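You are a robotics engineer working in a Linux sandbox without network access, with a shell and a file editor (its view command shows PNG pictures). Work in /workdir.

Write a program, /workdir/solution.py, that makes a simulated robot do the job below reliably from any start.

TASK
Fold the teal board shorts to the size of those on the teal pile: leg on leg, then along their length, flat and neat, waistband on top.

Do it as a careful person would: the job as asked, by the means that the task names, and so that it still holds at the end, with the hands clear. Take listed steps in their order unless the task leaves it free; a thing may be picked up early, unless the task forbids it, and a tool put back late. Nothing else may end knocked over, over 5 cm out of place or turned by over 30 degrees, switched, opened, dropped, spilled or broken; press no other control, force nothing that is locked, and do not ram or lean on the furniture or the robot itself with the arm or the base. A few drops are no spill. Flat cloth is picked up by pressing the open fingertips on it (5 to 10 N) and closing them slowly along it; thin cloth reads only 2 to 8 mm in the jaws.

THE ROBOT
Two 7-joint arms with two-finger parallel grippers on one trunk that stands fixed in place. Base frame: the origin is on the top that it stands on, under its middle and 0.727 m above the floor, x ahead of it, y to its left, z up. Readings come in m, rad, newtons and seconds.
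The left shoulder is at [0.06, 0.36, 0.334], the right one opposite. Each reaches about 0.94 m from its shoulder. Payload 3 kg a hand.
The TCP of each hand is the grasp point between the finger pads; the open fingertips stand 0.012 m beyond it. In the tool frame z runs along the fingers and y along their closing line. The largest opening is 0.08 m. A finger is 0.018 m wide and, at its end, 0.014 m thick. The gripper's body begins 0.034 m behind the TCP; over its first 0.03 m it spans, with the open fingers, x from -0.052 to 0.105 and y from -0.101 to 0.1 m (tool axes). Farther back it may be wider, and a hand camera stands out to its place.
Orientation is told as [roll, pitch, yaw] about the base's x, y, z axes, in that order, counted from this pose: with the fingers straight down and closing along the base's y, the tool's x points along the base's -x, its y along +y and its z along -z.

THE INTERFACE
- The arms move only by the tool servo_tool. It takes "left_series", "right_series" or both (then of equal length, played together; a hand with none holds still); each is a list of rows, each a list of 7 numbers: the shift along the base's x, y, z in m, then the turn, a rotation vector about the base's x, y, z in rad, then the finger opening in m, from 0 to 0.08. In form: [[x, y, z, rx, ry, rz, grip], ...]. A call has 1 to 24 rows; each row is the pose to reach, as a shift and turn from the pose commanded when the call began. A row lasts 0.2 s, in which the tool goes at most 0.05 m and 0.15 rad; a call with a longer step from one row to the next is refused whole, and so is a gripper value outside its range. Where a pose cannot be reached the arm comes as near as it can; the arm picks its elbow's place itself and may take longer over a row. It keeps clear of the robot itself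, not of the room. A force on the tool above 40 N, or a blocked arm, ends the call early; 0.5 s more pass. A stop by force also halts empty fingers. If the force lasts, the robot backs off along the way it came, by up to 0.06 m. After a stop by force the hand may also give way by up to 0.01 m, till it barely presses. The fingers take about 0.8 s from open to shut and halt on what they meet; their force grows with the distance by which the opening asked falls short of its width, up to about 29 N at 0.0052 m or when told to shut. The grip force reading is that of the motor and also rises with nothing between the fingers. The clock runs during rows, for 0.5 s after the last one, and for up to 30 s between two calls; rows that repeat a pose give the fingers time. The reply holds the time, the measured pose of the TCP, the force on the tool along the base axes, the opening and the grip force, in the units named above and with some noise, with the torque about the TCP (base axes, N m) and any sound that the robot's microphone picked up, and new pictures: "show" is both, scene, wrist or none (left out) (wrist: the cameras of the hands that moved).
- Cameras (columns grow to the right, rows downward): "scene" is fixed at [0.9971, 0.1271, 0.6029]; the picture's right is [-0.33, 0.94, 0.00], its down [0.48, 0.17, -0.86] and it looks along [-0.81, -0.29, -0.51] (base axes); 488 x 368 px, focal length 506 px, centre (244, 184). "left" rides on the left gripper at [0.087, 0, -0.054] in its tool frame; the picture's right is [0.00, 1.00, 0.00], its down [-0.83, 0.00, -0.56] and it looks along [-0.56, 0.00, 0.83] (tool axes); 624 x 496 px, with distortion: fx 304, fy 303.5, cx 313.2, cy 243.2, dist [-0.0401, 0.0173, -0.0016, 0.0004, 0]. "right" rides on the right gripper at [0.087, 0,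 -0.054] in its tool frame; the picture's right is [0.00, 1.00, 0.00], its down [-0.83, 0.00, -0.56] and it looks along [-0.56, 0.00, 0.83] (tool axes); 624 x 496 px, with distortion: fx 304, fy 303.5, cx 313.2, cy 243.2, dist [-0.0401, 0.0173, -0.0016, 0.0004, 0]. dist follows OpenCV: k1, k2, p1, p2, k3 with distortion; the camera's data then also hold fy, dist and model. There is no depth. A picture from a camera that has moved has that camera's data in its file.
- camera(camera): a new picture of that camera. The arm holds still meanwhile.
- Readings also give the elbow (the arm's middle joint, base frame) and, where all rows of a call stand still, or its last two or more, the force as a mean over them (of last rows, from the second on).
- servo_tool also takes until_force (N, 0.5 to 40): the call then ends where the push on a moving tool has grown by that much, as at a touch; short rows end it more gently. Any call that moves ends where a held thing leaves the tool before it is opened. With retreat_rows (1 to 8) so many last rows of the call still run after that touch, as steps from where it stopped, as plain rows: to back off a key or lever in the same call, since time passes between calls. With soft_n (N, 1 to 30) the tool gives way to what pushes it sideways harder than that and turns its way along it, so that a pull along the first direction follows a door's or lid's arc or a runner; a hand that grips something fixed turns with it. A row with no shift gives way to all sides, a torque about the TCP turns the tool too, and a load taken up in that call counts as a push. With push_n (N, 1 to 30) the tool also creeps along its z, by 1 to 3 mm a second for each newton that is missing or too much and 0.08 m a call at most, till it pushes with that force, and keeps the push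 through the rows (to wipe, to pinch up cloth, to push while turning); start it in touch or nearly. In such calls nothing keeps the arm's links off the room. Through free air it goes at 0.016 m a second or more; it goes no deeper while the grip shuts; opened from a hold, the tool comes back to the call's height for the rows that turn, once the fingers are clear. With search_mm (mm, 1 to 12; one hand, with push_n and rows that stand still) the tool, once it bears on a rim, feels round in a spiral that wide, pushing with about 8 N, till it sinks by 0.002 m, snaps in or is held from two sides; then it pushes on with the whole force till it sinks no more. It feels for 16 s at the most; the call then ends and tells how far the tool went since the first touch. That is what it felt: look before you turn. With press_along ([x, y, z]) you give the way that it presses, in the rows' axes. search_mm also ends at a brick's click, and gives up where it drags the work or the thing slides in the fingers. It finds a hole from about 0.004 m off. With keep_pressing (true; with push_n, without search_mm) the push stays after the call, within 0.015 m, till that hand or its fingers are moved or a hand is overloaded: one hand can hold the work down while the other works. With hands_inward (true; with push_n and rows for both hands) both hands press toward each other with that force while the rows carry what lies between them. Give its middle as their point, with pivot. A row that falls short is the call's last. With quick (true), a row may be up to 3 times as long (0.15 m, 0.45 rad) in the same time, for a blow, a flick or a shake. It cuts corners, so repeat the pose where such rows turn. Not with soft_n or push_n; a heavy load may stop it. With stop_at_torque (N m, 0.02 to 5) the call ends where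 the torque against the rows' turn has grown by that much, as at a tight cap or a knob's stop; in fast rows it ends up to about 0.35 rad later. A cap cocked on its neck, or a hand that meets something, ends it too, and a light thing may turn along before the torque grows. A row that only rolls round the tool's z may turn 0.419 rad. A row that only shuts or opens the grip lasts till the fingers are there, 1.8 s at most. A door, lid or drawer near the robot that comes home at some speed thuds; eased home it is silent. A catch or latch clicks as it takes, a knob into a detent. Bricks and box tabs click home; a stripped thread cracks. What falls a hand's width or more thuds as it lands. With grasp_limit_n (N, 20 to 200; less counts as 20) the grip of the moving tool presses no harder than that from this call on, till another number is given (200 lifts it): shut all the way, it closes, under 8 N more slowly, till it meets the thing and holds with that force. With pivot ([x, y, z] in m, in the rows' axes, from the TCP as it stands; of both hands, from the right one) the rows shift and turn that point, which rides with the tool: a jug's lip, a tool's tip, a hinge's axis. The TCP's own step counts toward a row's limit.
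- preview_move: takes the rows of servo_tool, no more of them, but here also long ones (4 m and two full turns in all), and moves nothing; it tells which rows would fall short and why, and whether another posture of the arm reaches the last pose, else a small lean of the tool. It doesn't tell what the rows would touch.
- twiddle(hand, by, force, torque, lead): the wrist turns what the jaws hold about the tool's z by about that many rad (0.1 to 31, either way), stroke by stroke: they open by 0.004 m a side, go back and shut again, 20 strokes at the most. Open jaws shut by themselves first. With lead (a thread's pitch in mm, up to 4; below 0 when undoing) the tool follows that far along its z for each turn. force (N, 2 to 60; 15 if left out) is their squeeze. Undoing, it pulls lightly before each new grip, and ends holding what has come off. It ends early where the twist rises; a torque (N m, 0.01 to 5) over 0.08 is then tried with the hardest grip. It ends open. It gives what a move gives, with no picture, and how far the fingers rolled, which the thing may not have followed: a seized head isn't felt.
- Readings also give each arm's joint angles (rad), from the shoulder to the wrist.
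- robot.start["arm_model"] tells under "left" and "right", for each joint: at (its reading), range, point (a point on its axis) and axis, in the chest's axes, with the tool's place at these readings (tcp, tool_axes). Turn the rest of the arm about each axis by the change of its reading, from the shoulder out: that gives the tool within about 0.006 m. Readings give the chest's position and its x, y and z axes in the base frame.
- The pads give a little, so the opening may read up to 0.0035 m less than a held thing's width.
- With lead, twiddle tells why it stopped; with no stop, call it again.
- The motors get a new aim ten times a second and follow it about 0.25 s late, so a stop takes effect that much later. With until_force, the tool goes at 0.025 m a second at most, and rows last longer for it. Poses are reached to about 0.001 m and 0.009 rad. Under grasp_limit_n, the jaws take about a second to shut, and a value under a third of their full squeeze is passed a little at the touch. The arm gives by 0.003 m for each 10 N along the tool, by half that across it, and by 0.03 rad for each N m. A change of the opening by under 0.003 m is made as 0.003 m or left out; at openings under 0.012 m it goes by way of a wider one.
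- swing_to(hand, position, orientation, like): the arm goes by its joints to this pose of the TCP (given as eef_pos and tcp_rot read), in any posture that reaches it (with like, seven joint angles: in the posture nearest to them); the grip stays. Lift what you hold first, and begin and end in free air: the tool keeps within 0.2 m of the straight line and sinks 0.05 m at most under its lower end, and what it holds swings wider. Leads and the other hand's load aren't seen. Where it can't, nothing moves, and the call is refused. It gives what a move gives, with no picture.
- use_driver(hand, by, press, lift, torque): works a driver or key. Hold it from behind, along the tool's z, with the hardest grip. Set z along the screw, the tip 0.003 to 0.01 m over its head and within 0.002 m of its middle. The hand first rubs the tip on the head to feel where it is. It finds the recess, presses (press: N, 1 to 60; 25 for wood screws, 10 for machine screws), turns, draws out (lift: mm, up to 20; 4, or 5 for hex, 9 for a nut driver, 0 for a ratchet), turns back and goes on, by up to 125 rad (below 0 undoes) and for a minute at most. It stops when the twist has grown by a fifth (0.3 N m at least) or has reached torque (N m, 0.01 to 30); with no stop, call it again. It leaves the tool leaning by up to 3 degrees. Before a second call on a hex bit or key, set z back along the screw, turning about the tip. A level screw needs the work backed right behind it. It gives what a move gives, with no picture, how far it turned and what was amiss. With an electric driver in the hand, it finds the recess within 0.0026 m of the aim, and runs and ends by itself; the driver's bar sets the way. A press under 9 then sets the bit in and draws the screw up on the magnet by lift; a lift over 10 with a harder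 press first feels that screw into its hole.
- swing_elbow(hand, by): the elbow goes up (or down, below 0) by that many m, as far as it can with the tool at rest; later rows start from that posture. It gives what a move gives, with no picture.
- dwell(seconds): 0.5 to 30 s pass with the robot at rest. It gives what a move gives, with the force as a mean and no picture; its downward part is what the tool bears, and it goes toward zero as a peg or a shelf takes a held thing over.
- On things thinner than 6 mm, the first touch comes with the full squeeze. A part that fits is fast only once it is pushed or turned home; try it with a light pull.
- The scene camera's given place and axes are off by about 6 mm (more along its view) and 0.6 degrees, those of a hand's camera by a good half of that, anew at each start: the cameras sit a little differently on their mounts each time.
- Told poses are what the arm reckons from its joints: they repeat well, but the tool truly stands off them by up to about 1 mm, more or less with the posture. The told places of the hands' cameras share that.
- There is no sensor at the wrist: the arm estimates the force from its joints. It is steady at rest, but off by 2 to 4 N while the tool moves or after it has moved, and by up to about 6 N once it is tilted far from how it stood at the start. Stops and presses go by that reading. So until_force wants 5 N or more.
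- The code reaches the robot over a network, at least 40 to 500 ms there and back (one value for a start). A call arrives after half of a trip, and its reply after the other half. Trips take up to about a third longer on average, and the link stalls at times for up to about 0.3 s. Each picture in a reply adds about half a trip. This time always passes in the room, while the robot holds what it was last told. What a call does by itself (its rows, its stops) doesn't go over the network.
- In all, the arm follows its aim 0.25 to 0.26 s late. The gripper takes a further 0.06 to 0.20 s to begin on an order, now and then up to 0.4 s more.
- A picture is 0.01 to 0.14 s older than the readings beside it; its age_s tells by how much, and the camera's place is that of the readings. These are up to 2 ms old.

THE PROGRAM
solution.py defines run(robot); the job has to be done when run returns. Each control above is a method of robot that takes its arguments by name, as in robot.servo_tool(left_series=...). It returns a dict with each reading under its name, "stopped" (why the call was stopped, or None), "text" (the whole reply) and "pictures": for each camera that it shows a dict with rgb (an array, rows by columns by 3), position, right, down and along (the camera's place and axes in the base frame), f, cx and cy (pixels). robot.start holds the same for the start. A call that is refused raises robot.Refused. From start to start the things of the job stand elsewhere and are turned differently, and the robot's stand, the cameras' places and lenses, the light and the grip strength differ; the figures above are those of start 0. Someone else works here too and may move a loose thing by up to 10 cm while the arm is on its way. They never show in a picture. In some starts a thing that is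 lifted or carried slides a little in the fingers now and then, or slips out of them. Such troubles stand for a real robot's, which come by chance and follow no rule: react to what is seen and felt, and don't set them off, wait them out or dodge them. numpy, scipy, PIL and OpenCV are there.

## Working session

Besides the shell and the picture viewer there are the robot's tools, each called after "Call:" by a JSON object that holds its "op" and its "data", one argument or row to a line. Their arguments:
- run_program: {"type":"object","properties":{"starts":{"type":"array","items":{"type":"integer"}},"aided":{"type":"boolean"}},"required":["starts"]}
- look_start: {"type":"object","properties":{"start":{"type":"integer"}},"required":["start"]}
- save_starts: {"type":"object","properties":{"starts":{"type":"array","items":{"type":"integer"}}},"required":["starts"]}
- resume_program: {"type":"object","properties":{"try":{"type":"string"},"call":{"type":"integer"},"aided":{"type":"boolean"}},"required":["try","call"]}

Start 0 reads:
time: 0.0
left_eef_pos: [0.5883, 0.179, 0.2562]
left_tcp_rot: [-0.003, -0.004, 0.0]
left_force: [0.0, 0.0, 0.0]
left_ft_torque: [0.0, 0.0, 0.0]
left_opening: 0.0801
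left_grip_force: 0.0
left_joint angles: [0.251, 0.115, 0.08, 2.131, -0.009, 0.892, 0.337]
left_elbow: [0.173, 0.3242, 0.6378]
right_eef_pos: [0.565, -0.2651, 0.3287]
right_tcp_rot: [0.0, 0.002, -0.002]
right_force: [0.0, 0.0, 0.0]
right_ft_torque: [0.0, 0.0, 0.0]
right_opening: 0.0801
right_grip_force: 0.1
right_joint angles: [0.073, -0.094, 0.11, 2.189, 0.012, 1.049, 0.18]
right_elbow: [0.111, -0.347, 0.6559]
chest position: [-0.0001, -0.0001, 0.3341]
chest axes: [[1.0, -0.0001, 0.0], [0.0001, 1.0, 0.0], [0.0, 0.0, 1.0]]
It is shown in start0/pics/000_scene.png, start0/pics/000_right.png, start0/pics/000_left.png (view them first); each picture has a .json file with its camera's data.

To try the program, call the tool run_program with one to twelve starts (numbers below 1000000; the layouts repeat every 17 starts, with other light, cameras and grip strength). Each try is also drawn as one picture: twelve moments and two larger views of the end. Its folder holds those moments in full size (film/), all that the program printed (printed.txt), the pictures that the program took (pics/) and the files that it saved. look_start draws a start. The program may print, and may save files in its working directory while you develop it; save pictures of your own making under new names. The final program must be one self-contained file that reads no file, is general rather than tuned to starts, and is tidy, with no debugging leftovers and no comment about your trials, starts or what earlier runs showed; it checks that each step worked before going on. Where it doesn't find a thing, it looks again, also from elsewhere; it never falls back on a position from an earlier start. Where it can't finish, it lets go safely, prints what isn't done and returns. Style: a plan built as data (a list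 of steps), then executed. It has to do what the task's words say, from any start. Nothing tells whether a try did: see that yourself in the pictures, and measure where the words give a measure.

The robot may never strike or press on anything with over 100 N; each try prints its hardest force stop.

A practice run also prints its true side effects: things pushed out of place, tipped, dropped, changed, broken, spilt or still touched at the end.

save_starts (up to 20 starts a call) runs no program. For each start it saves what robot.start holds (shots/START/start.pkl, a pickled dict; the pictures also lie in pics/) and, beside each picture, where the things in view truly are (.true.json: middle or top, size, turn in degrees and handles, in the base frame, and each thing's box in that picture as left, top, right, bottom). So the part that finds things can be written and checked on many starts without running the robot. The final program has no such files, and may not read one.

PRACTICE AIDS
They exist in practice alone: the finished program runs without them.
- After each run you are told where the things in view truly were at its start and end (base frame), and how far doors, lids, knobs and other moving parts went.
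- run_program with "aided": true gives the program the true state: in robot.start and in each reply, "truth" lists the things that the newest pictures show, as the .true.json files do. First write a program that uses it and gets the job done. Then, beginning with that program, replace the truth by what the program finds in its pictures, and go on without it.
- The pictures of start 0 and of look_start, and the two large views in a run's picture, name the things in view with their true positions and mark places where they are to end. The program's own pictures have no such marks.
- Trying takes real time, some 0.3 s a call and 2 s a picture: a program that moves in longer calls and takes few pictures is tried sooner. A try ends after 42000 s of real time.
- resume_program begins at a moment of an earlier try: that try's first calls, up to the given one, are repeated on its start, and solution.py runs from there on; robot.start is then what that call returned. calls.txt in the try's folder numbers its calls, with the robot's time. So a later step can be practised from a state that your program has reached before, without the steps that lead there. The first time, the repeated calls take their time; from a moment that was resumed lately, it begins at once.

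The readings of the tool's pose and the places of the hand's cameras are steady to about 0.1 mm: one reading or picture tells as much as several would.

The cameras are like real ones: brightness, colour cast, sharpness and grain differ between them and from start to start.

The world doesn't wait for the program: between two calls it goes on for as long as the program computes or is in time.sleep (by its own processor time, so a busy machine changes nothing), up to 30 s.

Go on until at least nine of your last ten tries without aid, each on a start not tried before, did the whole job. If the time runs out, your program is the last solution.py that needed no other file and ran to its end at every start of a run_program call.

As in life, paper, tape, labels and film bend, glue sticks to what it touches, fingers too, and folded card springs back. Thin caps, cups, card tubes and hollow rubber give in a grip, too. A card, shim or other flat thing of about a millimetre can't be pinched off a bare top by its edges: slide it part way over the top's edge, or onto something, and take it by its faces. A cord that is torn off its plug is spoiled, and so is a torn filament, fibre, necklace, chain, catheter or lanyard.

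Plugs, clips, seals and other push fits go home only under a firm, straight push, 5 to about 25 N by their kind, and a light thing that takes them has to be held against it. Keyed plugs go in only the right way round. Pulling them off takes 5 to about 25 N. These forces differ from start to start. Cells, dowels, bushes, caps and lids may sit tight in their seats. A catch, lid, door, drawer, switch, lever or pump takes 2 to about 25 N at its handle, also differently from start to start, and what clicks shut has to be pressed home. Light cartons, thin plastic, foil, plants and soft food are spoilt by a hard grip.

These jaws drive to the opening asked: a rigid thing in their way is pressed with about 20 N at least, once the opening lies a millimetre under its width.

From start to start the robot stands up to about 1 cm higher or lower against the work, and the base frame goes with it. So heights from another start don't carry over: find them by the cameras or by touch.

```bash
cd /workdir && ls -laR . | head -50 && cat start0/pics/*.json; nproc; free -g
```

```text
.:
total 16
drwxr-xr-x  4 agent agent 4096 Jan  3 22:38 .
drwxr-xr-x 22 root  root  4096 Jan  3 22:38 ..
drwxr-xr-x  2 agent agent 4096 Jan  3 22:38 pics
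drwxr-xr-x  3 agent agent 4096 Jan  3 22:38 start0

./pics:
total 8
drwxr-xr-x 2 agent agent 4096 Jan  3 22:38 .
drwxr-xr-x 4 agent agent 4096 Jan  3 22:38 ..

./start0:
total 12
drwxr-xr-x 3 agent agent 4096 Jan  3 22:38 .
drwxr-xr-x 4 agent agent 4096 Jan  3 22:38 ..
drwxr-xr-x 2 agent agent 4096 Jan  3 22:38 pics

./start0/pics:
total 964
drwxr-xr-x 2 agent agent   4096 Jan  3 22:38 .
drwxr-xr-x 3 agent agent   4096 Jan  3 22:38 ..
-rw-r--r-- 1 agent agent    274 Jan  1  1970 000_left.json
-rw-r--r-- 1 agent agent 346983 Jan  1  1970 000_left.png
-rw-r--r-- 1 agent agent    276 Jan  1  1970 000_right.json
-rw-r--r-- 1 agent agent 352372 Jan  1  1970 000_right.png
-rw-r--r-- 1 agent agent    198 Jan  1  1970 000_scene.json
-rw-r--r-- 1 agent agent 259204 Jan  1  1970 000_scene.png
{"position": [0.501, 0.1792, 0.3088], "right": [-0.0017, 1.0, -0.002], "down": [0.8254, 0.0026, 0.5645], "along": [0.5645, -0.0008, -0.8254], "f": 304.0, "cx": 313.2, "cy": 243.2, "fy": 303.5, "dist": [-0.0401, 0.0173, -0.0016, 0.0004, 0], "model": "radial", "age_s": 0.126}{"position": [0.4775, -0.2643, 0.3833], "right": [0.0012, 1.0, 0.0008], "down": [0.8282, -0.0014, 0.5606], "along": [0.5605, -0.0001, -0.8282], "f": 304.0, "cx": 313.2, "cy": 243.2, "fy": 303.5, "dist": [-0.0401, 0.0173, -0.0016, 0.0004, 0], "model": "radial", "age_s": 0.112}{"position": [0.9971, 0.1271, 0.6029], "right": [-0.3341, 0.9426, 0.0], "down": [0.4849, 0.1719, -0.8575], "along": [-0.8082, -0.2865, -0.5145], "f": 505.5, "cx": 244.0, "cy": 184.0, "age_s": 0.125}2
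               total        used        free      shared  buff/cache   available
Mem:               3           0           3           0           0           3
Swap:              0           0           0
```

View /workdir/start0/pics/000_scene.png

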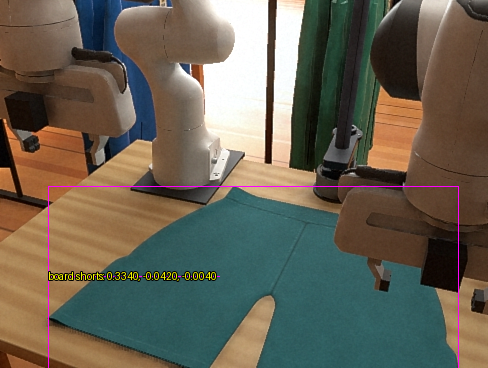

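View /workdir/start0/pics/000_left.png

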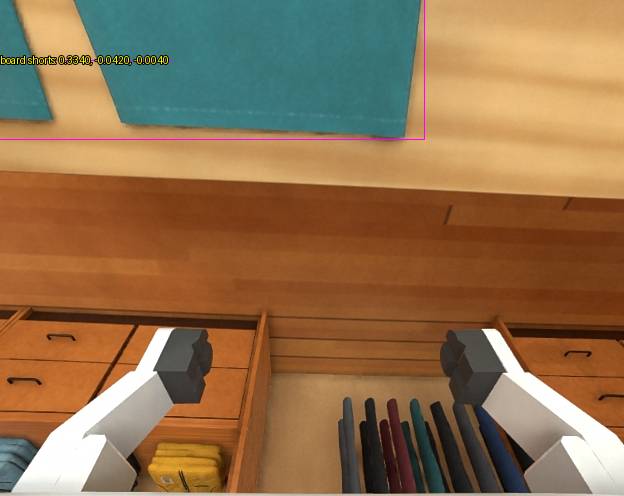

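View /workdir/start0/pics/000_right.png

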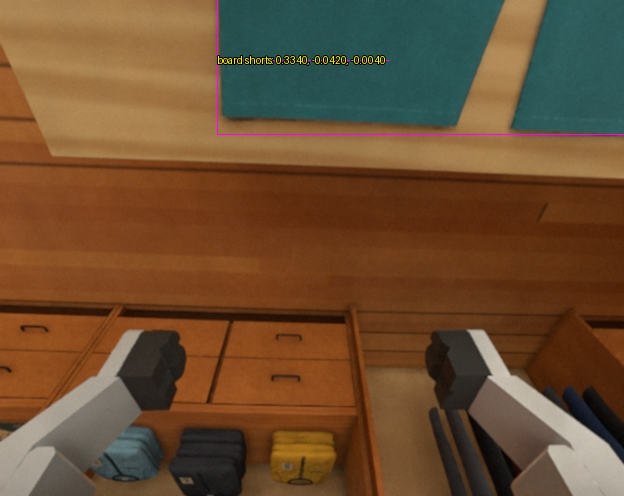

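Call:
{"op": "save_starts", "data": {
  "starts": [0,1,2,3,4,5,6,7,8,9,10,11,12,13,14,15,16]
}}

```text
shots/0: start.pkl, pics/000_scene.true.json, pics/000_right.true.json, pics/000_left.true.json
shots/1: start.pkl, pics/000_scene.true.json, pics/000_right.true.json, pics/000_left.true.json
shots/2: start.pkl, pics/000_scene.true.json, pics/000_right.true.json, pics/000_left.true.json
shots/3: start.pkl, pics/000_scene.true.json, pics/000_right.true.json, pics/000_left.true.json
shots/4: start.pkl, pics/000_scene.true.json, pics/000_right.true.json, pics/000_left.true.json
shots/5: start.pkl, pics/000_scene.true.json, pics/000_right.true.json, pics/000_left.true.json
shots/6: start.pkl, pics/000_scene.true.json, pics/000_right.true.json, pics/000_left.true.json
shots/7: start.pkl, pics/000_scene.true.json, pics/000_right.true.json, pics/000_left.true.json
shots/8: start.pkl, pics/000_scene.true.json, pics/000_right.true.json, pics/000_left.true.json
shots/9: start.pkl, pics/000_scene.true.json, pics/000_right.true.json, pics/000_left.true.json
shots/10: start.pkl, pics/000_scene.true.json, pics/000_right.true.json, pics/000_left.true.json
shots/11: start.pkl, pics/000_scene.true.json, pics/000_right.true.json, pics/000_left.true.json
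shots/12: start.pkl, pics/000_scene.true.json, pics/000_right.true.json, pics/000_left.true.json
shots/13: start.pkl, pics/000_scene.true.json, pics/000_right.true.json, pics/000_left.true.json
shots/14: start.pkl, pics/000_scene.true.json, pics/000_right.true.json, pics/000_left.true.json
shots/15: start.pkl, pics/000_scene.true.json, pics/000_right.true.json, pics/000_left.true.json
shots/16: start.pkl, pics/000_scene.true.json, pics/000_right.true.json, pics/000_left.true.json
```

Call:
{"op": "look_start", "data": {
  "start": 1
}}

```text
time: 0.0
left_eef_pos: [0.5236, 0.1988, 0.3003]
left_tcp_rot: [0.0, 0.0, 0.0]
left_force: [0.0, 0.0, 0.0]
left_ft_torque: [0.0, 0.0, 0.0]
left_opening: 0.0801
left_grip_force: 0.0
left_joint angles: [0.223, -0.133, 0.108, 2.309, 0.017, 0.965, 0.321]
left_elbow: [0.096, 0.3429, 0.6579]
right_eef_pos: [0.4881, -0.2296, 0.2611]
right_tcp_rot: [0.0, 0.001, 0.0]
right_force: [0.0, 0.0, 0.0]
right_ft_torque: [0.0, 0.0, 0.0]
right_opening: 0.0801
right_grip_force: 0.0
right_joint angles: [-0.213, -0.232, 0.506, 2.494, 0.148, 0.857, 0.183]
right_elbow: [0.066, -0.32, 0.658]
chest position: [-0.0001, -0.0, 0.334]
chest axes: [[1.0, 0.0, 0.0], [0.0, 1.0, 0.0], [0.0, 0.0, 1.0]]
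pictures: runs/002_start1/pics/000_scene.png, runs/002_start1/pics/000_right.png, runs/002_start1/pics/000_left.png
```

```bash
cd /workdir && ls shots/0 shots/0/pics; for i in 0 1 2; do for f in shots/$i/pics/*.true.json; do echo $f; cat $f; echo; done; done; python3 -c "
import pickle
d=pickle.load(open('shots/0/start.pkl','rb'))
for k,v in d.items():
    if k=='pictures':
        for kk,vv in v.items(): print(kk,{a:(b if a!='rgb' else b.shape) for a,b in vv.items()})
    else: print(k,v)
"
python3 -c "
from PIL import Image
ims=[Image.open(f'shots/{i}/pics/000_scene.png') for i in range(17)]
print([i.size for i in ims])
W=Image.new('RGB',(488*4,368*5))
for i,m in enumerate(ims): W.paste(m,(488*(i%4),368*(i//4)))
W.save('pics/scenes.png')
"
```

```text
shots/0:
pics
start.pkl

shots/0/pics:
000_left.json
000_left.png
000_left.true.json
000_right.json
000_right.png
000_right.true.json
000_scene.json
000_scene.png
000_scene.true.json
shots/0/pics/000_left.true.json
{"time_s": 0.0, "things": [{"name": "board shorts", "centre": [0.334, -0.042, -0.004], "corners": [[0.085, -0.226, 0.004], [0.559, -0.369, 0.0], [0.586, 0.265, 0.0], [0.102, 0.166, 0.0]], "top_z": 0.012, "own_corners": [[0.559, -0.369, 0.0], [0.586, 0.265, 0.0], [0.102, 0.166, 0.0], [0.085, -0.226, 0.004]], "lies_open": 1.0, "neck": [0.093, -0.032, -0.005], "box": [-11, -16, 424, 139]}]}
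shots/0/pics/000_right.true.json
{"time_s": 0.0, "things": [{"name": "board shorts", "centre": [0.334, -0.042, -0.004], "corners": [[0.085, -0.226, 0.004], [0.559, -0.369, 0.0], [0.586, 0.265, 0.0], [0.102, 0.166, 0.0]], "top_z": 0.012, "own_corners": [[0.559, -0.369, 0.0], [0.586, 0.265, 0.0], [0.102, 0.166, 0.0], [0.085, -0.226, 0.004]], "lies_open": 1.0, "neck": [0.093, -0.032, -0.005], "box": [217, -16, 639, 134]}]}
shots/0/pics/000_scene.true.json
{"time_s": 0.0, "things": [{"name": "board shorts", "centre": [0.334, -0.042, -0.004], "corners": [[0.085, -0.226, 0.004], [0.559, -0.369, 0.0], [0.586, 0.265, 0.0], [0.102, 0.166, 0.0]], "top_z": 0.012, "own_corners": [[0.559, -0.369, 0.0], [0.586, 0.265, 0.0], [0.102, 0.166, 0.0], [0.085, -0.226, 0.004]], "lies_open": 1.0, "neck": [0.093, -0.032, -0.005], "box": [48, 186, 458, 368]}]}
shots/1/pics/000_left.true.json
{"time_s": 0.0, "things": [{"name": "board shorts", "centre": [0.327, -0.022, -0.004], "corners": [[0.113, -0.246, 0.004], [0.604, -0.306, -0.001], [0.523, 0.323, -0.001], [0.062, 0.144, 0.0]], "top_z": 0.011, "own_corners": [[0.604, -0.306, -0.001], [0.523, 0.323, -0.001], [0.062, 0.144, 0.0], [0.113, -0.246, 0.004]], "lies_open": 1.0, "neck": [0.087, -0.053, -0.005], "box": [-11, -16, 425, 189]}, {"name": "folded board shorts", "centre": [0.313, 0.478, 0.017], "size": [0.317, 0.278, 0.016], "yaw": 99.0, "tilt": 0, "foot_top_z": [0.009, 0.025], "box": [464, -16, 639, 76]}]}
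shots/1/pics/000_right.true.json
{"time_s": 0.0, "things": [{"name": "board shorts", "centre": [0.327, -0.022, -0.004], "corners": [[0.113, -0.246, 0.004], [0.604, -0.306, -0.001], [0.523, 0.323, -0.001], [0.062, 0.144, 0.0]], "top_z": 0.011, "own_corners": [[0.604, -0.306, -0.001], [0.523, 0.323, -0.001], [0.062, 0.144, 0.0], [0.113, -0.246, 0.004]], "lies_open": 1.0, "neck": [0.087, -0.053, -0.005], "box": [230, -16, 639, 238]}, {"name": "folded board shorts", "centre": [0.313, 0.478, 0.017], "size": [0.317, 0.278, 0.016], "yaw": 99.0, "tilt": 0, "foot_top_z": [0.009, 0.025]}]}
shots/1/pics/000_scene.true.json
{"time_s": 0.0, "things": [{"name": "board shorts", "centre": [0.327, -0.022, -0.004], "corners": [[0.113, -0.246, 0.004], [0.604, -0.306, -0.001], [0.523, 0.323, -0.001], [0.062, 0.144, 0.0]], "top_z": 0.011, "own_corners": [[0.604, -0.306, -0.001], [0.523, 0.323, -0.001], [0.062, 0.144, 0.0], [0.113, -0.246, 0.004]], "lies_open": 1.0, "neck": [0.087, -0.053, -0.005], "box": [20, 168, 402, 368]}, {"name": "folded board shorts", "centre": [0.313, 0.478, 0.017], "size": [0.317, 0.278, 0.016], "yaw": 99.0, "tilt": 0, "foot_top_z": [0.009, 0.025], "box": [295, 169, 488, 262]}]}
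shots/2/pics/000_left.true.json
{"time_s": 0.0, "things": [{"name": "board shorts", "centre": [0.347, -0.026, -0.002], "corners": [[0.113, -0.229, 0.006], [0.596, -0.335, 0.002], [0.573, 0.299, 0.002], [0.099, 0.163, 0.003]], "top_z": 0.014, "own_corners": [[0.596, -0.335, 0.002], [0.573, 0.299, 0.002], [0.099, 0.163, 0.003], [0.113, -0.229, 0.006]], "lies_open": 1.0, "neck": [0.105, -0.035, -0.003], "box": [-11, -16, 412, 172]}, {"name": "folded board shorts", "centre": [0.349, 0.482, 0.02], "size": [0.317, 0.278, 0.016], "yaw": 89.0, "tilt": 0, "foot_top_z": [0.012, 0.028], "box": [458, -16, 639, 68]}, {"name": "folded board shorts", "centre": [0.357, 0.491, 0.003], "size": [0.317, 0.278, 0.016], "yaw": 86.0, "tilt": 0, "foot_top_z": [-0.007, 0.014], "box": [455, -13, 474, 40]}]}
shots/2/pics/000_right.true.json
{"time_s": 0.0, "things": [{"name": "board shorts", "centre": [0.347, -0.026, -0.002], "corners": [[0.113, -0.229, 0.006], [0.596, -0.335, 0.002], [0.573, 0.299, 0.002], [0.099, 0.163, 0.003]], "top_z": 0.014, "own_corners": [[0.596, -0.335, 0.002], [0.573, 0.299, 0.002], [0.099, 0.163, 0.003], [0.113, -0.229, 0.006]], "lies_open": 1.0, "neck": [0.105, -0.035, -0.003], "box": [181, -16, 639, 238]}, {"name": "folded board shorts", "centre": [0.349, 0.482, 0.02], "size": [0.317, 0.278, 0.016], "yaw": 89.0, "tilt": 0, "foot_top_z": [0.012, 0.028]}, {"name": "folded board shorts", "centre": [0.357, 0.491, 0.003], "size": [0.317, 0.278, 0.016], "yaw": 86.0, "tilt": 0, "foot_top_z": [-0.007, 0.014]}]}
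shots/2/pics/000_scene.true.json
{"time_s": 0.0, "things": [{"name": "board shorts", "centre": [0.347, -0.026, -0.002], "corners": [[0.113, -0.229, 0.006], [0.596, -0.335, 0.002], [0.573, 0.299, 0.002], [0.099, 0.163, 0.003]], "top_z": 0.014, "own_corners": [[0.596, -0.335, 0.002], [0.573, 0.299, 0.002], [0.099, 0.163, 0.003], [0.113, -0.229, 0.006]], "lies_open": 1.0, "neck": [0.105, -0.035, -0.003], "box": [70, 172, 411, 368]}, {"name": "folded board shorts", "centre": [0.349, 0.482, 0.02], "size": [0.317, 0.278, 0.016], "yaw": 89.0, "tilt": 0, "foot_top_z": [0.012, 0.028]}, {"name": "folded board shorts", "centre": [0.357, 0.491, 0.003], "size": [0.317, 0.278, 0.016], "yaw": 86.0, "tilt": 0, "foot_top_z": [-0.007, 0.014]}]}
stopped None
text time: 0.0
left_eef_pos: [0.5883, 0.179, 0.2562]
left_tcp_rot: [-0.003, -0.004, 0.0]
left_force: [0.0, 0.0, 0.0]
left_ft_torque: [0.0, 0.0, 0.0]
left_opening: 0.0801
left_grip_force: 0.0
left_joint angles: [0.251, 0.115, 0.08, 2.131, -0.009, 0.892, 0.337]
left_elbow: [0.173, 0.3242, 0.6378]
right_eef_pos: [0.565, -0.2651, 0.3287]
right_tcp_rot: [0.0, 0.002, -0.002]
right_force: [0.0, 0.0, 0.0]
right_ft_torque: [0.0, 0.0, 0.0]
right_opening: 0.0801
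right_grip_force: 0.1
right_joint angles: [0.073, -0.094, 0.11, 2.189, 0.012, 1.049, 0.18]
right_elbow: [0.111, -0.347, 0.6559]
chest position: [-0.0001, -0.0001, 0.3341]
chest axes: [[1.0, -0.0001, 0.0], [0.0001, 1.0, 0.0], [0.0, 0.0, 1.0]]
time 0.0
left_eef_pos [0.5883, 0.179, 0.2562]
left_tcp_rot [-0.003, -0.004, 0.0]
left_force [0.0, 0.0, 0.0]
left_ft_torque [0.0, 0.0, 0.0]
left_opening 0.0801
left_grip_force 0.0
left_joint angles [0.251, 0.115, 0.08, 2.131, -0.009, 0.892, 0.337]
left_elbow [0.173, 0.3242, 0.6378]
right_eef_pos [0.565, -0.2651, 0.3287]
right_tcp_rot [0.0, 0.002, -0.002]
right_force [0.0, 0.0, 0.0]
right_ft_torque [0.0, 0.0, 0.0]
right_opening 0.0801
right_grip_force 0.1
right_joint angles [0.073, -0.094, 0.11, 2.189, 0.012, 1.049, 0.18]
right_elbow [0.111, -0.347, 0.6559]
chest position [-0.0001, -0.0001, 0.3341]
chest axes [[1.0, -0.0001, 0.0], [0.0001, 1.0, 0.0], [0.0, 0.0, 1.0]]
scene {'position': array([0.9971, 0.1271, 0.6029]), 'right': array([-0.3341,  0.9426,  0.    ]), 'down': array([ 0.4849,  0.1719, -0.8575]), 'along': array([-0.8082, -0.2865, -0.5145]), 'f': 505.5, 'cx': 244.0, 'cy': 184.0, 'age_s': 0.125, 'rgb': (368, 488, 3)}
right {'position': array([ 0.4775, -0.2643,  0.3833]), 'right': array([1.2e-03, 1.0e+00, 8.0e-04]), 'down': array([ 0.8282, -0.0014,  0.5606]), 'along': array([ 5.605e-01, -1.000e-04, -8.282e-01]), 'f': 304.0, 'cx': 313.2, 'cy': 243.2, 'fy': 303.5, 'dist': array([-0.0401,  0.0173, -0.0016,  0.0004,  0.    ]), 'model': 'radial', 'age_s': 0.112, 'rgb': (496, 624, 3)}
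left {'position': array([0.501 , 0.1792, 0.3088]), 'right': array([-0.0017,  1.    , -0.002 ]), 'down': array([0.8254, 0.0026, 0.5645]), 'along': array([ 5.645e-01, -8.000e-04, -8.254e-01]), 'f': 304.0, 'cx': 313.2, 'cy': 243.2, 'fy': 303.5, 'dist': array([-0.0401,  0.0173, -0.0016,  0.0004,  0.    ]), 'model': 'radial', 'age_s': 0.126, 'rgb': (496, 624, 3)}
arm_model {'left': {'at': [0.2508, 0.11537, 0.08029, 2.13105, -0.00925, 0.89151, 0.3372], 'range': [[-2.86234, 2.86234], [-1.72788, 1.72788], [-2.86234, 2.86234], [0.10472, 3.03687], [-2.86234, 2.86234], [-0.57596, 3.12414], [-3.64774, 2.07694]], 'point': [[0.06, 0.36, 0.0], [0.06, 0.36, 0.0], [0.0952, 0.351, 0.3139], [0.1727, 0.3243, 0.3045], [0.5045, 0.2088, 0.1289], [0.5045, 0.2088, 0.1289], [0.5879, 0.1794, 0.0222]], 'axis': [[0.0, 0.0, -1.0], [0.2481, 0.9687, 0.0], [-0.1115, 0.0285, -0.9934], [0.3245, 0.9458, -0.0092], [-0.7365, 0.2588, 0.625], [0.33, 0.944, -0.002], [-0.0032, 0.0032, 1.0]], 'slides': [False, False, False, False, False, False, False], 'tcp': [0.5882, 0.1791, -0.0778], 'tool_axes': [[-1.0, -0.0008, -0.0032], [-0.0008, 1.0, -0.0032], [0.0032, -0.0032, -1.0]]}, 'right': {'at': [0.07383, -0.09512, 0.10961, 2.18882, 0.01187, 1.04894, 0.1789], 'range': [[-2.86234, 2.86234], [-1.72788, 1.72788], [-2.86234, 2.86234], [0.10472, 3.03687], [-2.86234, 2.86234], [-0.57596, 3.12414], [-3.64774, 2.07694]], 'point': [[0.06, -0.36, 0.0], [0.06, -0.36, 0.0], [0.0301, -0.3622, 0.3146], [0.1108, -0.3472, 0.3224], [0.4786, -0.2804, 0.2019], [0.4786, -0.2804, 0.2019], [0.5651, -0.265, 0.0948]], 'axis': [[0.0, 0.0, 1.0], [-0.0738, 0.9973, 0.0], [-0.0946, -0.007, 0.9955], [-0.1819, 0.9833, -0.0104], [0.8526, 0.1525, -0.4999], [-0.1761, 0.9844, -0.0001], [-0.0015, -0.0004, -1.0]], 'slides': [False, False, False, False,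 False, False, False], 'tcp': [0.565, -0.265, -0.0052], 'tool_axes': [[-1.0, 0.0019, 0.0015], [0.0019, 1.0, -0.0004], [-0.0015, -0.0004, -1.0]]}}
[(488, 368), (488, 368), (488, 368), (488, 368), (488, 368), (488, 368), (488, 368), (488, 368), (488, 368), (488, 368), (488, 368), (488, 368), (488, 368), (488, 368), (488, 368), (488, 368), (488, 368)]
```

View /workdir/pics/scenes.png

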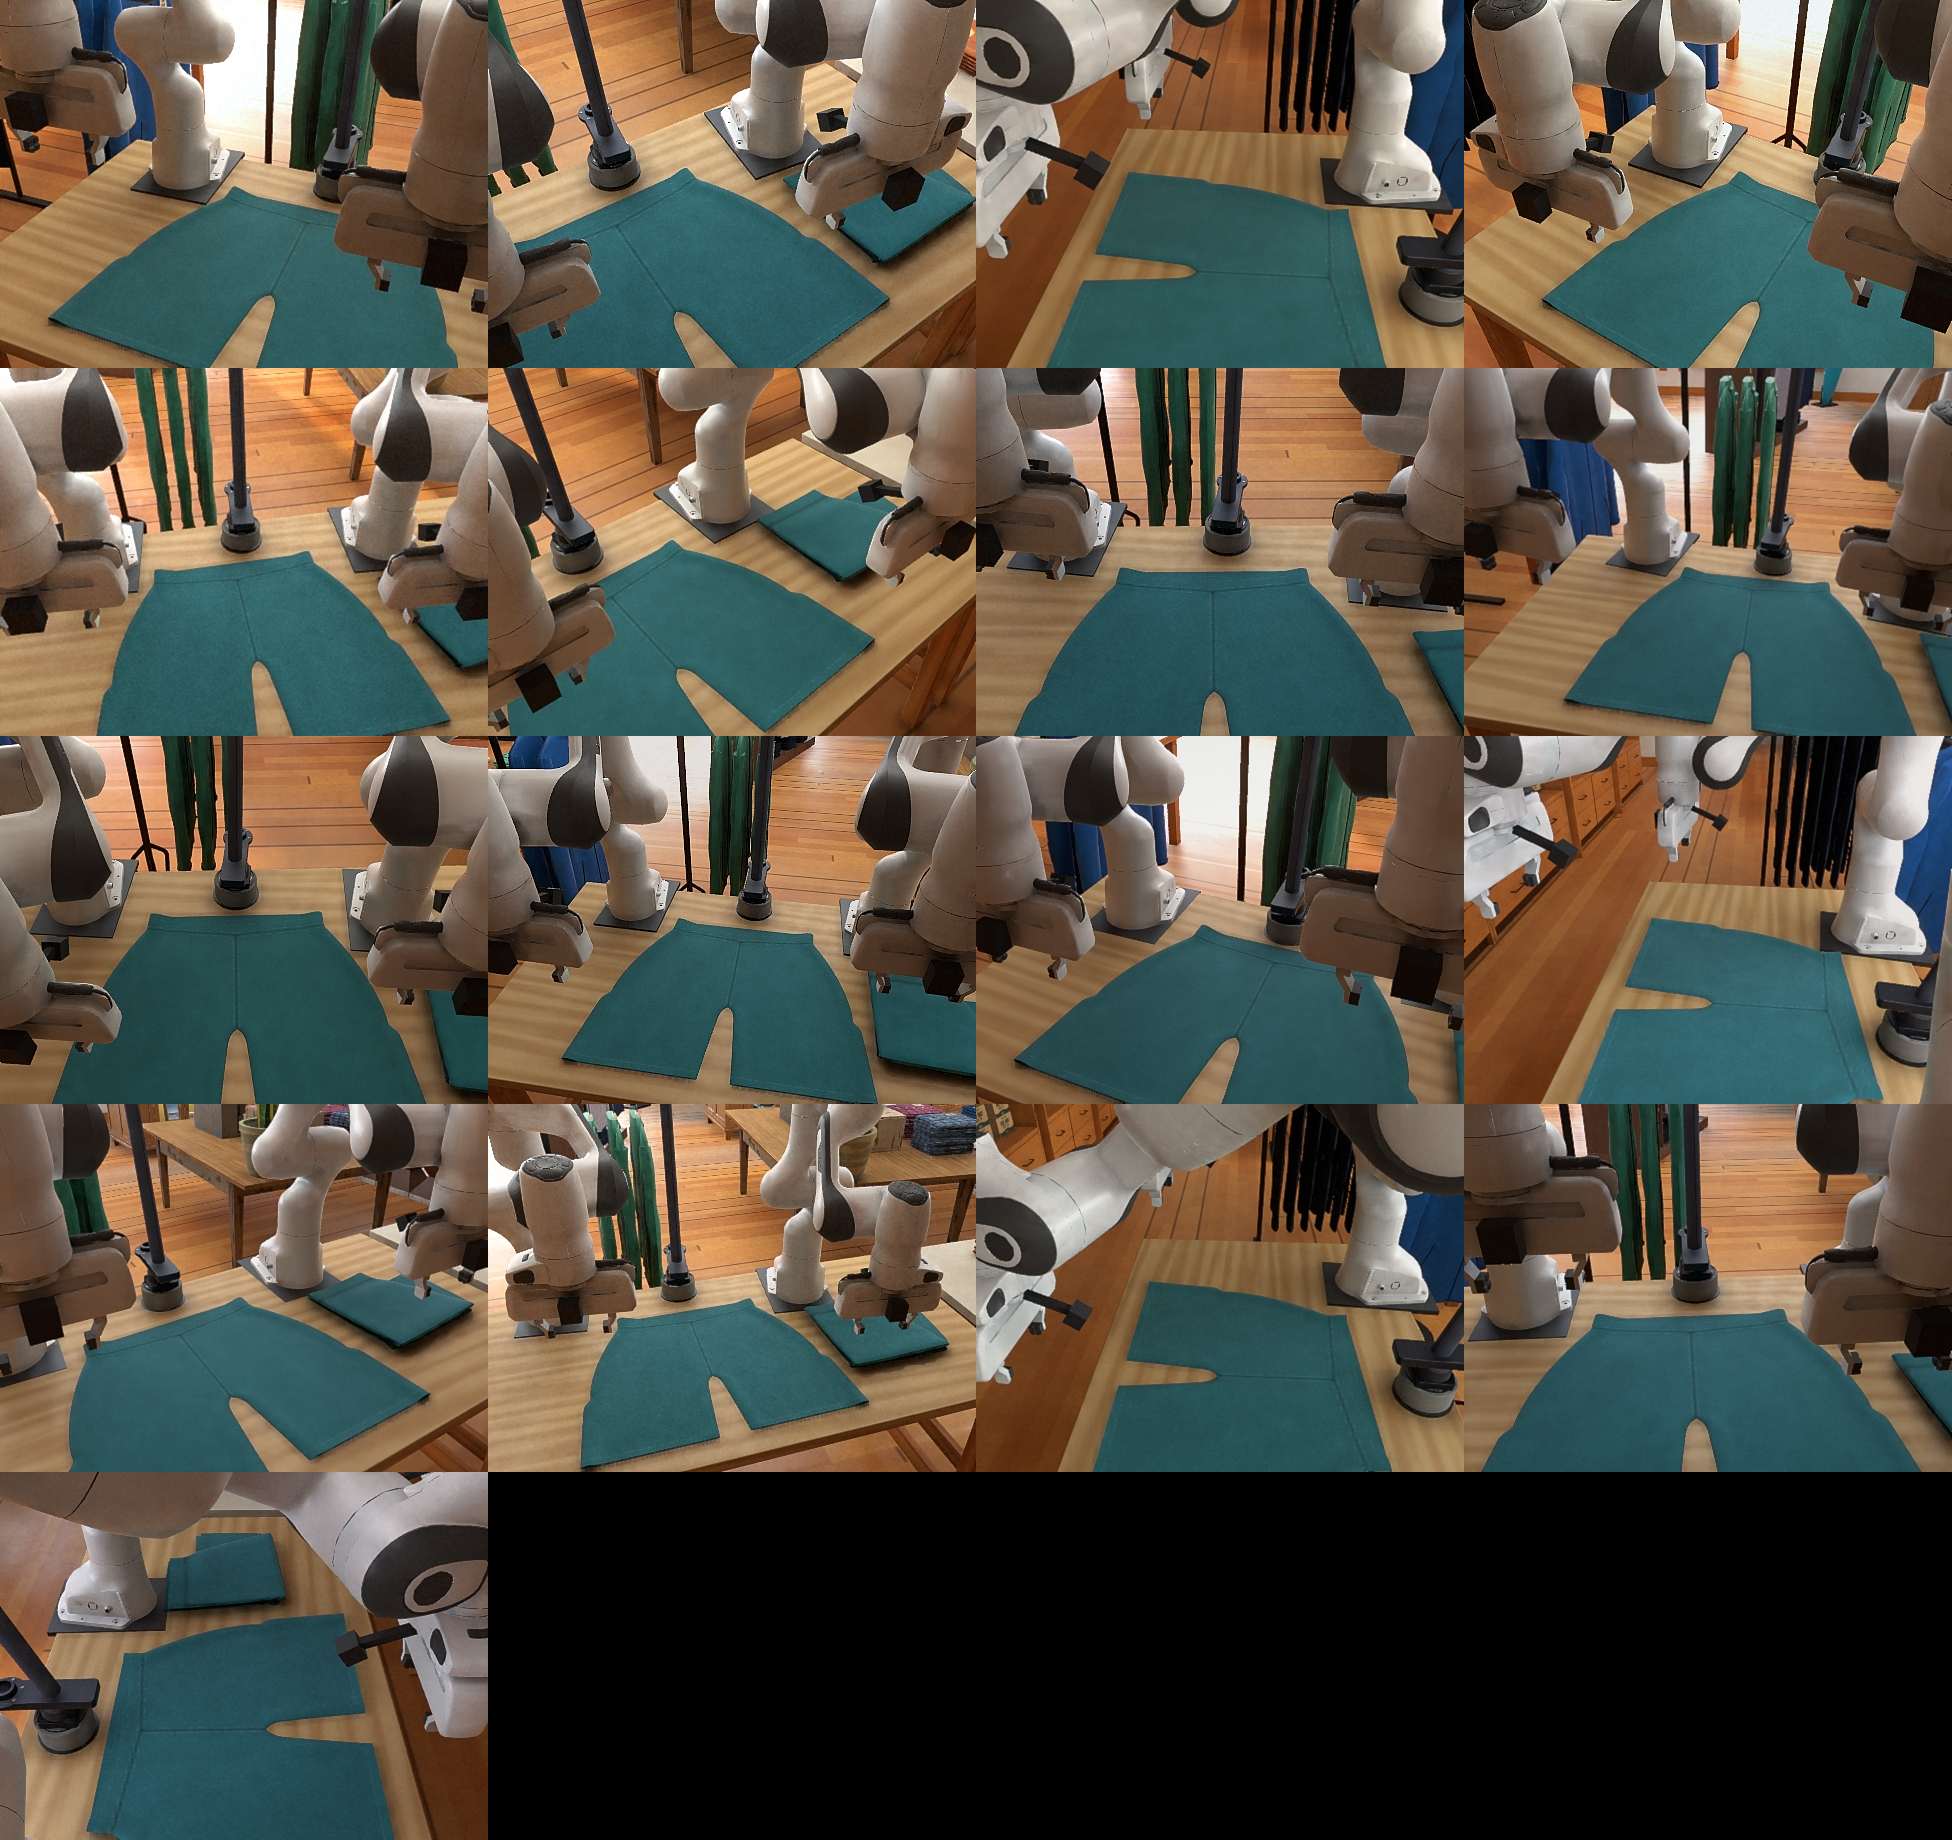

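```bash
cd /workdir && python3 -c "
import json,pickle,numpy as np
for i in range(17):
    th={}
    for c in ['scene','left','right']:
        for t in json.load(open(f'shots/{i}/pics/000_{c}.true.json'))['things']:
            t.pop('box',None); th[(t['name'],tuple(t.get('centre',())))]=t
    d=pickle.load(open(f'shots/{i}/start.pkl','rb'))
    print(i,'cam',d['pictures']['scene']['position'],d['pictures']['scene']['f'],d['pictures']['left']['f'],d['left_eef_pos'],d['right_eef_pos'])
    for t in th.values():
        if t['name']=='board shorts':
            c=np.array(t['own_corners']); v=(c[0]+c[1]-c[2]-c[3])/2
            print('   ',t['centre'],t['own_corners'],'ang %.1f len %.3f hem %.3f waist %.3f'%(np.degrees(np.arctan2(v[1],v[0])),np.linalg.norm(v),np.linalg.norm(c[0]-c[1]),np.linalg.norm(c[2]-c[3])),t['top_z'],t['neck'])
        else: print('   ',t)
"
python3 -c "
from PIL import Image
a=Image.open('/workdir/shots/16/pics/000_scene.png').crop((140,40,320,160)).resize((900,600),Image.LANCZOS)
b=Image.open('/workdir/shots/12/pics/000_scene.png').crop((300,150,480,270)).resize((900,600),Image.LANCZOS)
W=Image.new('RGB',(1800,600));W.paste(a,(0,0));W.paste(b,(900,0));W.save('/workdir/pics/pile.png')
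"; python3 -V; python3 -c "import cv2,scipy,numpy;print(cv2.__version__,scipy.__version__,numpy.__version__)"; pip list 2>/dev/null
```

```text
0 cam [0.9971 0.1271 0.6029] 505.5 304.0 [0.5883, 0.179, 0.2562] [0.565, -0.2651, 0.3287]
    [0.334, -0.042, -0.004] [[0.559, -0.369, 0.0], [0.586, 0.265, 0.0], [0.102, 0.166, 0.0], [0.085, -0.226, 0.004]] ang -2.6 len 0.480 hem 0.635 waist 0.392 0.012 [0.093, -0.032, -0.005]
1 cam [ 0.8256 -0.1468  0.7594] 505.5 304.0 [0.5236, 0.1988, 0.3003] [0.4881, -0.2296, 0.2611]
    [0.327, -0.022, -0.004] [[0.604, -0.306, -0.001], [0.523, 0.323, -0.001], [0.062, 0.144, 0.0], [0.113, -0.246, 0.004]] ang 7.1 len 0.480 hem 0.634 waist 0.393 0.011 [0.087, -0.053, -0.005]
    {'name': 'folded board shorts', 'centre': [0.313, 0.478, 0.017], 'size': [0.317, 0.278, 0.016], 'yaw': 99.0, 'tilt': 0, 'foot_top_z': [0.009, 0.025]}
2 cam [0.2873 0.6261 0.6033] 505.5 304.0 [0.552, 0.2042, 0.273] [0.5005, -0.2204, 0.2308]
    [0.347, -0.026, -0.002] [[0.596, -0.335, 0.002], [0.573, 0.299, 0.002], [0.099, 0.163, 0.003], [0.113, -0.229, 0.006]] ang 1.8 len 0.479 hem 0.634 waist 0.392 0.014 [0.105, -0.035, -0.003]
    {'name': 'folded board shorts', 'centre': [0.349, 0.482, 0.02], 'size': [0.317, 0.278, 0.016], 'yaw': 89.0, 'tilt': 0, 'foot_top_z': [0.012, 0.028]}
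    {'name': 'folded board shorts', 'centre': [0.357, 0.491, 0.003], 'size': [0.317, 0.278, 0.016], 'yaw': 86.0, 'tilt': 0, 'foot_top_z': [-0.007, 0.014]}
3 cam [0.9172 0.1332 0.7007] 505.5 304.0 [0.589, 0.1753, 0.3338] [0.5657, -0.2463, 0.2474]
    [0.339, -0.033, -0.005] [[0.55, -0.369, -0.002], [0.602, 0.263, -0.002], [0.115, 0.185, -0.001], [0.083, -0.207, 0.003]] ang -5.0 len 0.479 hem 0.634 waist 0.393 0.01 [0.098, -0.013, -0.006]
4 cam [ 0.862  -0.0875  0.752 ] 432.4 304.0 [0.5139, 0.2294, 0.2829] [0.5055, -0.2883, 0.3274]
    [0.329, -0.013, -0.004] [[0.589, -0.313, 0.0], [0.544, 0.32, 0.0], [0.074, 0.168, 0.0], [0.102, -0.224, 0.004]] ang 3.8 len 0.480 hem 0.635 waist 0.393 0.011 [0.088, -0.03, -0.005]
    {'name': 'folded board shorts', 'centre': [0.285, 0.489, 0.017], 'size': [0.317, 0.278, 0.016], 'yaw': 108.0, 'tilt': 0, 'foot_top_z': [0.009, 0.025]}
    {'name': 'folded board shorts', 'centre': [0.288, 0.495, 0.001], 'size': [0.317, 0.278, 0.016], 'yaw': 105.0, 'tilt': 0, 'foot_top_z': [-0.01, 0.011]}
5 cam [ 0.873  -0.2574  0.7606] 505.5 304.0 [0.6303, 0.2564, 0.2825] [0.4711, -0.2265, 0.2431]
    [0.339, 0.0, -0.003] [[0.584, -0.311, 0.001], [0.569, 0.323, 0.001], [0.093, 0.193, 0.002], [0.102, -0.2, 0.005]] ang 1.1 len 0.479 hem 0.634 waist 0.393 0.013 [0.097, -0.005, -0.004]
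6 cam [0.8646 0.0899 0.7158] 490.6 304.0 [0.4739, 0.2522, 0.335] [0.4818, -0.1888, 0.3347]
    [0.348, 0.019, -0.002] [[0.631, -0.259, 0.002], [0.535, 0.368, 0.002], [0.079, 0.178, 0.002], [0.139, -0.21, 0.006]] ang 8.5 len 0.479 hem 0.634 waist 0.393 0.014 [0.109, -0.018, -0.003]
    {'name': 'folded board shorts', 'centre': [0.334, 0.551, 0.019], 'size': [0.317, 0.278, 0.016], 'yaw': 104.0, 'tilt': 0, 'foot_top_z': [0.011, 0.027]}
7 cam [1.029  0.1769 0.635 ] 426.7 304.0 [0.4876, 0.2754, 0.2616] [0.65, -0.2497, 0.3216]
    [0.318, 0.008, -0.002] [[0.608, -0.263, 0.002], [0.498, 0.362, 0.002], [0.046, 0.161, 0.002], [0.115, -0.225, 0.006]] ang 9.8 len 0.479 hem 0.635 waist 0.392 0.014 [0.08, -0.034, -0.003]
    {'name': 'folded board shorts', 'centre': [0.308, 0.545, 0.02], 'size': [0.317, 0.278, 0.016], 'yaw': 100.0, 'tilt': 0, 'foot_top_z': [0.011, 0.028]}
    {'name': 'folded board shorts', 'centre': [0.313, 0.559, 0.003], 'size': [0.317, 0.278, 0.016], 'yaw': 97.0, 'tilt': 0, 'foot_top_z': [-0.008, 0.014]}
8 cam [0.7888 0.0797 0.7883] 460.5 304.0 [0.4744, 0.2942, 0.3155] [0.5351, -0.1856, 0.2598]
    [0.313, 0.028, -0.002] [[0.58, -0.266, 0.002], [0.52, 0.366, 0.002], [0.054, 0.202, 0.002], [0.092, -0.189, 0.006]] ang 5.2 len 0.479 hem 0.635 waist 0.393 0.014 [0.073, 0.005, -0.003]
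    {'name': 'folded board shorts', 'centre': [0.326, 0.552, 0.02], 'size': [0.317, 0.278, 0.016], 'yaw': 90.0, 'tilt': 0, 'foot_top_z': [0.011, 0.028]}
    {'name': 'folded board shorts', 'centre': [0.334, 0.557, 0.003], 'size': [0.317, 0.278, 0.016], 'yaw': 87.0, 'tilt': 0, 'foot_top_z': [-0.008, 0.014]}
9 cam [0.9847 0.0832 0.7486] 405.6 304.0 [0.5815, 0.2819, 0.3321] [0.6309, -0.2656, 0.3196]
    [0.339, -0.016, -0.005] [[0.582, -0.329, -0.001], [0.572, 0.305, -0.001], [0.094, 0.179, 0.0], [0.101, -0.214, 0.003]] ang 0.7 len 0.480 hem 0.634 waist 0.393 0.011 [0.097, -0.019, -0.006]
    {'name': 'folded board shorts', 'centre': [0.352, 0.468, 0.017], 'size': [0.317, 0.278, 0.016], 'yaw': 89.0, 'tilt': 0, 'foot_top_z': [0.009, 0.025]}
    {'name': 'folded board shorts', 'centre': [0.36, 0.479, 0.0], 'size': [0.317, 0.278, 0.016], 'yaw': 87.0, 'tilt': 0, 'foot_top_z': [-0.01, 0.011]}
10 cam [0.9475 0.2028 0.6461] 505.5 304.0 [0.5635, 0.2379, 0.3264] [0.5624, -0.214, 0.2496]
    [0.31, 0.003, 0.002] [[0.543, -0.317, 0.006], [0.552, 0.317, 0.006], [0.071, 0.205, 0.006], [0.066, -0.188, 0.01]] ang -1.0 len 0.479 hem 0.634 waist 0.393 0.018 [0.068, 0.006, 0.001]
11 cam [0.2332 0.6176 0.5877] 425.0 304.0 [0.6216, 0.1621, 0.3134] [0.5015, -0.261, 0.2285]
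    [0.323, -0.025, -0.003] [[0.601, -0.308, 0.001], [0.517, 0.321, 0.001], [0.057, 0.14, 0.001], [0.11, -0.25, 0.005]] ang 7.4 len 0.479 hem 0.635 waist 0.394 0.012 [0.083, -0.057, -0.004]
12 cam [ 0.9845 -0.295   0.6146] 468.1 304.0 [0.5741, 0.2739, 0.2556] [0.5151, -0.2907, 0.2932]
    [0.346, -0.013, 0.001] [[0.599, -0.318, 0.005], [0.569, 0.316, 0.005], [0.095, 0.174, 0.006], [0.115, -0.219, 0.009]] ang 2.6 len 0.479 hem 0.635 waist 0.394 0.017 [0.105, -0.024, 0.0]
    {'name': 'folded board shorts', 'centre': [0.298, 0.483, 0.023], 'size': [0.317, 0.278, 0.016], 'yaw': 99.0, 'tilt': 0, 'foot_top_z': [0.015, 0.031]}
    {'name': 'folded board shorts', 'centre': [0.302, 0.493, 0.006], 'size': [0.317, 0.278, 0.016], 'yaw': 96.0, 'tilt': 0, 'foot_top_z': [-0.004, 0.017]}
13 cam [ 1.3194 -0.0731  0.8258] 505.5 304.0 [0.5602, 0.3706, 0.2293] [0.5897, -0.201, 0.3122]
    [0.345, 0.043, -0.002] [[0.622, -0.242, 0.002], [0.542, 0.387, 0.002], [0.081, 0.209, 0.002], [0.131, -0.181, 0.006]] ang 7.0 len 0.480 hem 0.634 waist 0.393 0.014 [0.106, 0.012, -0.003]
    {'name': 'folded board shorts', 'centre': [0.286, 0.52, 0.02], 'size': [0.317, 0.278, 0.016], 'yaw': 100.0, 'tilt': 0, 'foot_top_z': [0.011, 0.028]}
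    {'name': 'folded board shorts', 'centre': [0.291, 0.533, 0.003], 'size': [0.317, 0.278, 0.016], 'yaw': 97.0, 'tilt': 0, 'foot_top_z': [-0.008, 0.014]}
14 cam [0.3263 0.6152 0.6551] 450.5 304.0 [0.6401, 0.2055, 0.2324] [0.5223, -0.1782, 0.3078]
    [0.345, -0.002, -0.004] [[0.606, -0.302, 0.0], [0.56, 0.331, 0.0], [0.09, 0.178, 0.0], [0.119, -0.214, 0.004]] ang 3.9 len 0.480 hem 0.635 waist 0.393 0.012 [0.104, -0.02, -0.005]
15 cam [ 0.9835 -0.0274  0.6032] 505.5 304.0 [0.5939, 0.1806, 0.2712] [0.5139, -0.1911, 0.3334]
    [0.345, -0.017, 0.0] [[0.583, -0.334, 0.004], [0.584, 0.3, 0.004], [0.104, 0.182, 0.005], [0.104, -0.211, 0.008]] ang -0.3 len 0.480 hem 0.634 waist 0.393 0.016 [0.103, -0.016, -0.001]
    {'name': 'folded board shorts', 'centre': [0.405, 0.509, 0.022], 'size': [0.317, 0.278, 0.016], 'yaw': 96.0, 'tilt': 0, 'foot_top_z': [0.014, 0.03]}
16 cam [ 0.3088 -0.5656  0.7635] 505.5 304.0 [0.6611, 0.1876, 0.3079] [0.5236, -0.1901, 0.3157]
    [0.315, -0.014, -0.001] [[0.548, -0.335, 0.003], [0.559, 0.299, 0.003], [0.077, 0.189, 0.004], [0.071, -0.204, 0.007]] ang -1.3 len 0.480 hem 0.634 waist 0.393 0.015 [0.074, -0.009, -0.002]
Python 3.13.15
4.12.0 1.16.1 2.3.5
```

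View /workdir/pics/pile.png

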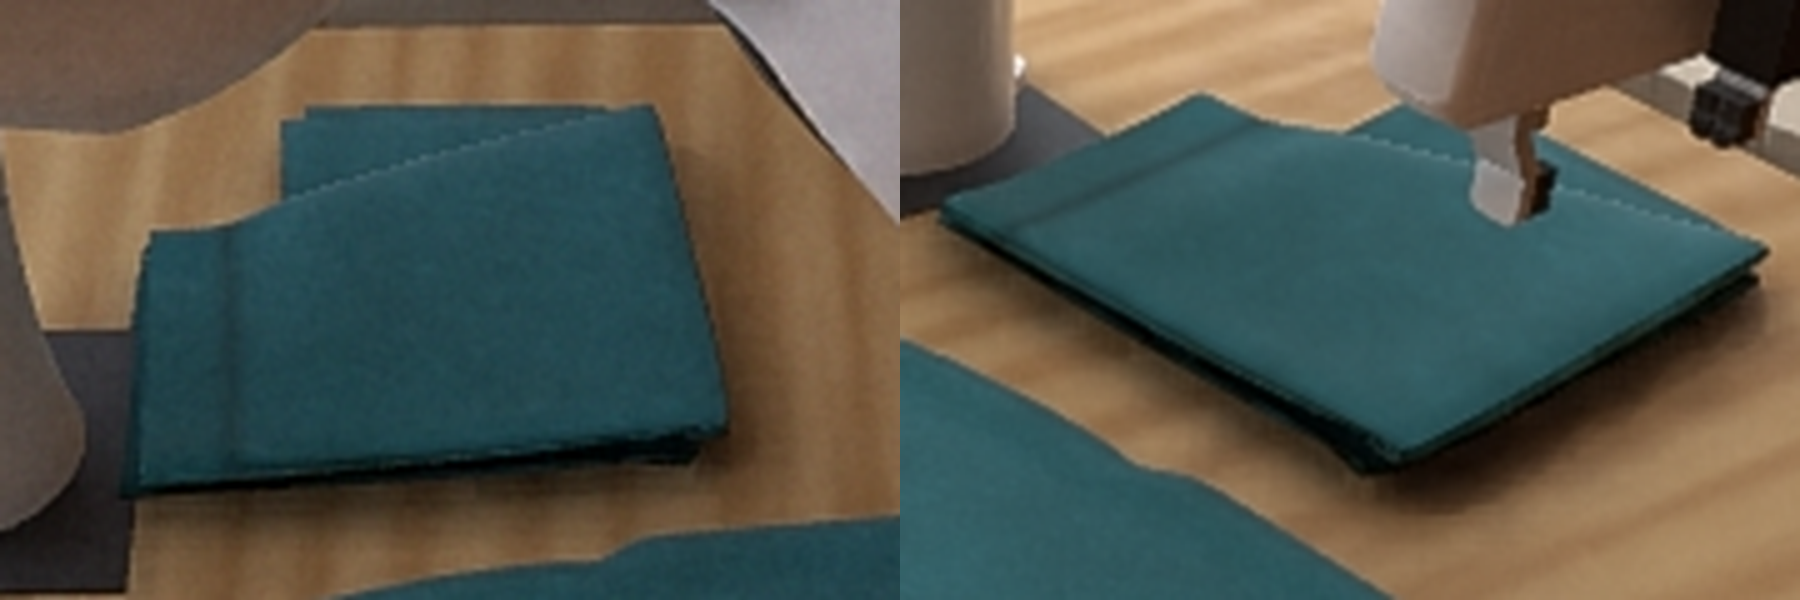

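```bash
mkdir -p /workdir/dev && cd /workdir && cat > dev/util.py <<'E'
import numpy as np, cv2, pickle, json, glob
def project(cam,P):
    d=P-np.asarray(cam['position'])
    z=d@np.asarray(cam['along']); zz=np.maximum(z,1e-3)
    x=d@np.asarray(cam['right'])/zz; y=d@np.asarray(cam['down'])/zz
    ok=(z>0.02)&(x*x+y*y<2.2)
    if 'dist' in cam:
        k1,k2,p1,p2,k3=cam['dist']; r=x*x+y*y; g=1+k1*r+k2*r*r+k3*r**3
        x,y=x*g+2*p1*x*y+p2*(r+2*x*x), y*g+p1*(r+2*y*y)+2*p2*x*y
    u=cam['cx']+cam['f']*x; v=cam['cy']+cam.get('fy',cam['f'])*y
    return np.where(ok,u,-99),np.where(ok,v,-99)
def top(cam,z=0,res=0.002,X=(-0.2,0.8),Y=(-0.8,0.8),grid=True):
    xs=np.arange(X[0],X[1],res); ys=np.arange(Y[0],Y[1],res)
    P=np.stack([*np.meshgrid(xs,ys,indexing='ij'),np.full((len(xs),len(ys)),z)],-1)
    u,v=project(cam,P)
    im=cv2.remap(cam['rgb'],u.astype('f4'),v.astype('f4'),cv2.INTER_LINEAR)
    if grid:
        o=im.copy()
        for x in np.arange(-1,1,0.1):
            r=int(round((x-X[0])/res)); cv2.line(o,(0,r),(9999,r),(255,255,255),1); cv2.putText(im,'%.1f'%x,(0,r),0,0.4,(255,255,0));cv2.putText(o,'%.1f'%x,(0,r),0,0.4,(255,255,0))
            c=int(round((x-Y[0])/res)); cv2.line(o,(c,0),(c,9999),(255,255,255),1); cv2.putText(im,'%.1f'%x,(c,10),0,0.4,(255,255,0));cv2.putText(o,'%.1f'%x,(c,10),0,0.4,(255,255,0))
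        im=cv2.addWeighted(im,0.75,o,0.25,0)
    return im
def save(p,im): cv2.imwrite(p,np.ascontiguousarray(im[...,::-1]))
def load(p):
    c=json.load(open(p[:-4]+'.json')); c['rgb']=cv2.imread(p)[...,::-1].copy(); return c
E
python3 -c "
import sys; sys.path.insert(0,'dev')
from util import *
ims=[]
for i in [13,9,11,16]:
    d=pickle.load(open(f'shots/{i}/start.pkl','rb'))
    ims.append(top(d['pictures']['scene'],-0.004))
save('pics/top.png',np.vstack([np.hstack(ims[:2]),np.hstack(ims[2:])]))
"
```

```text
(no output)
```

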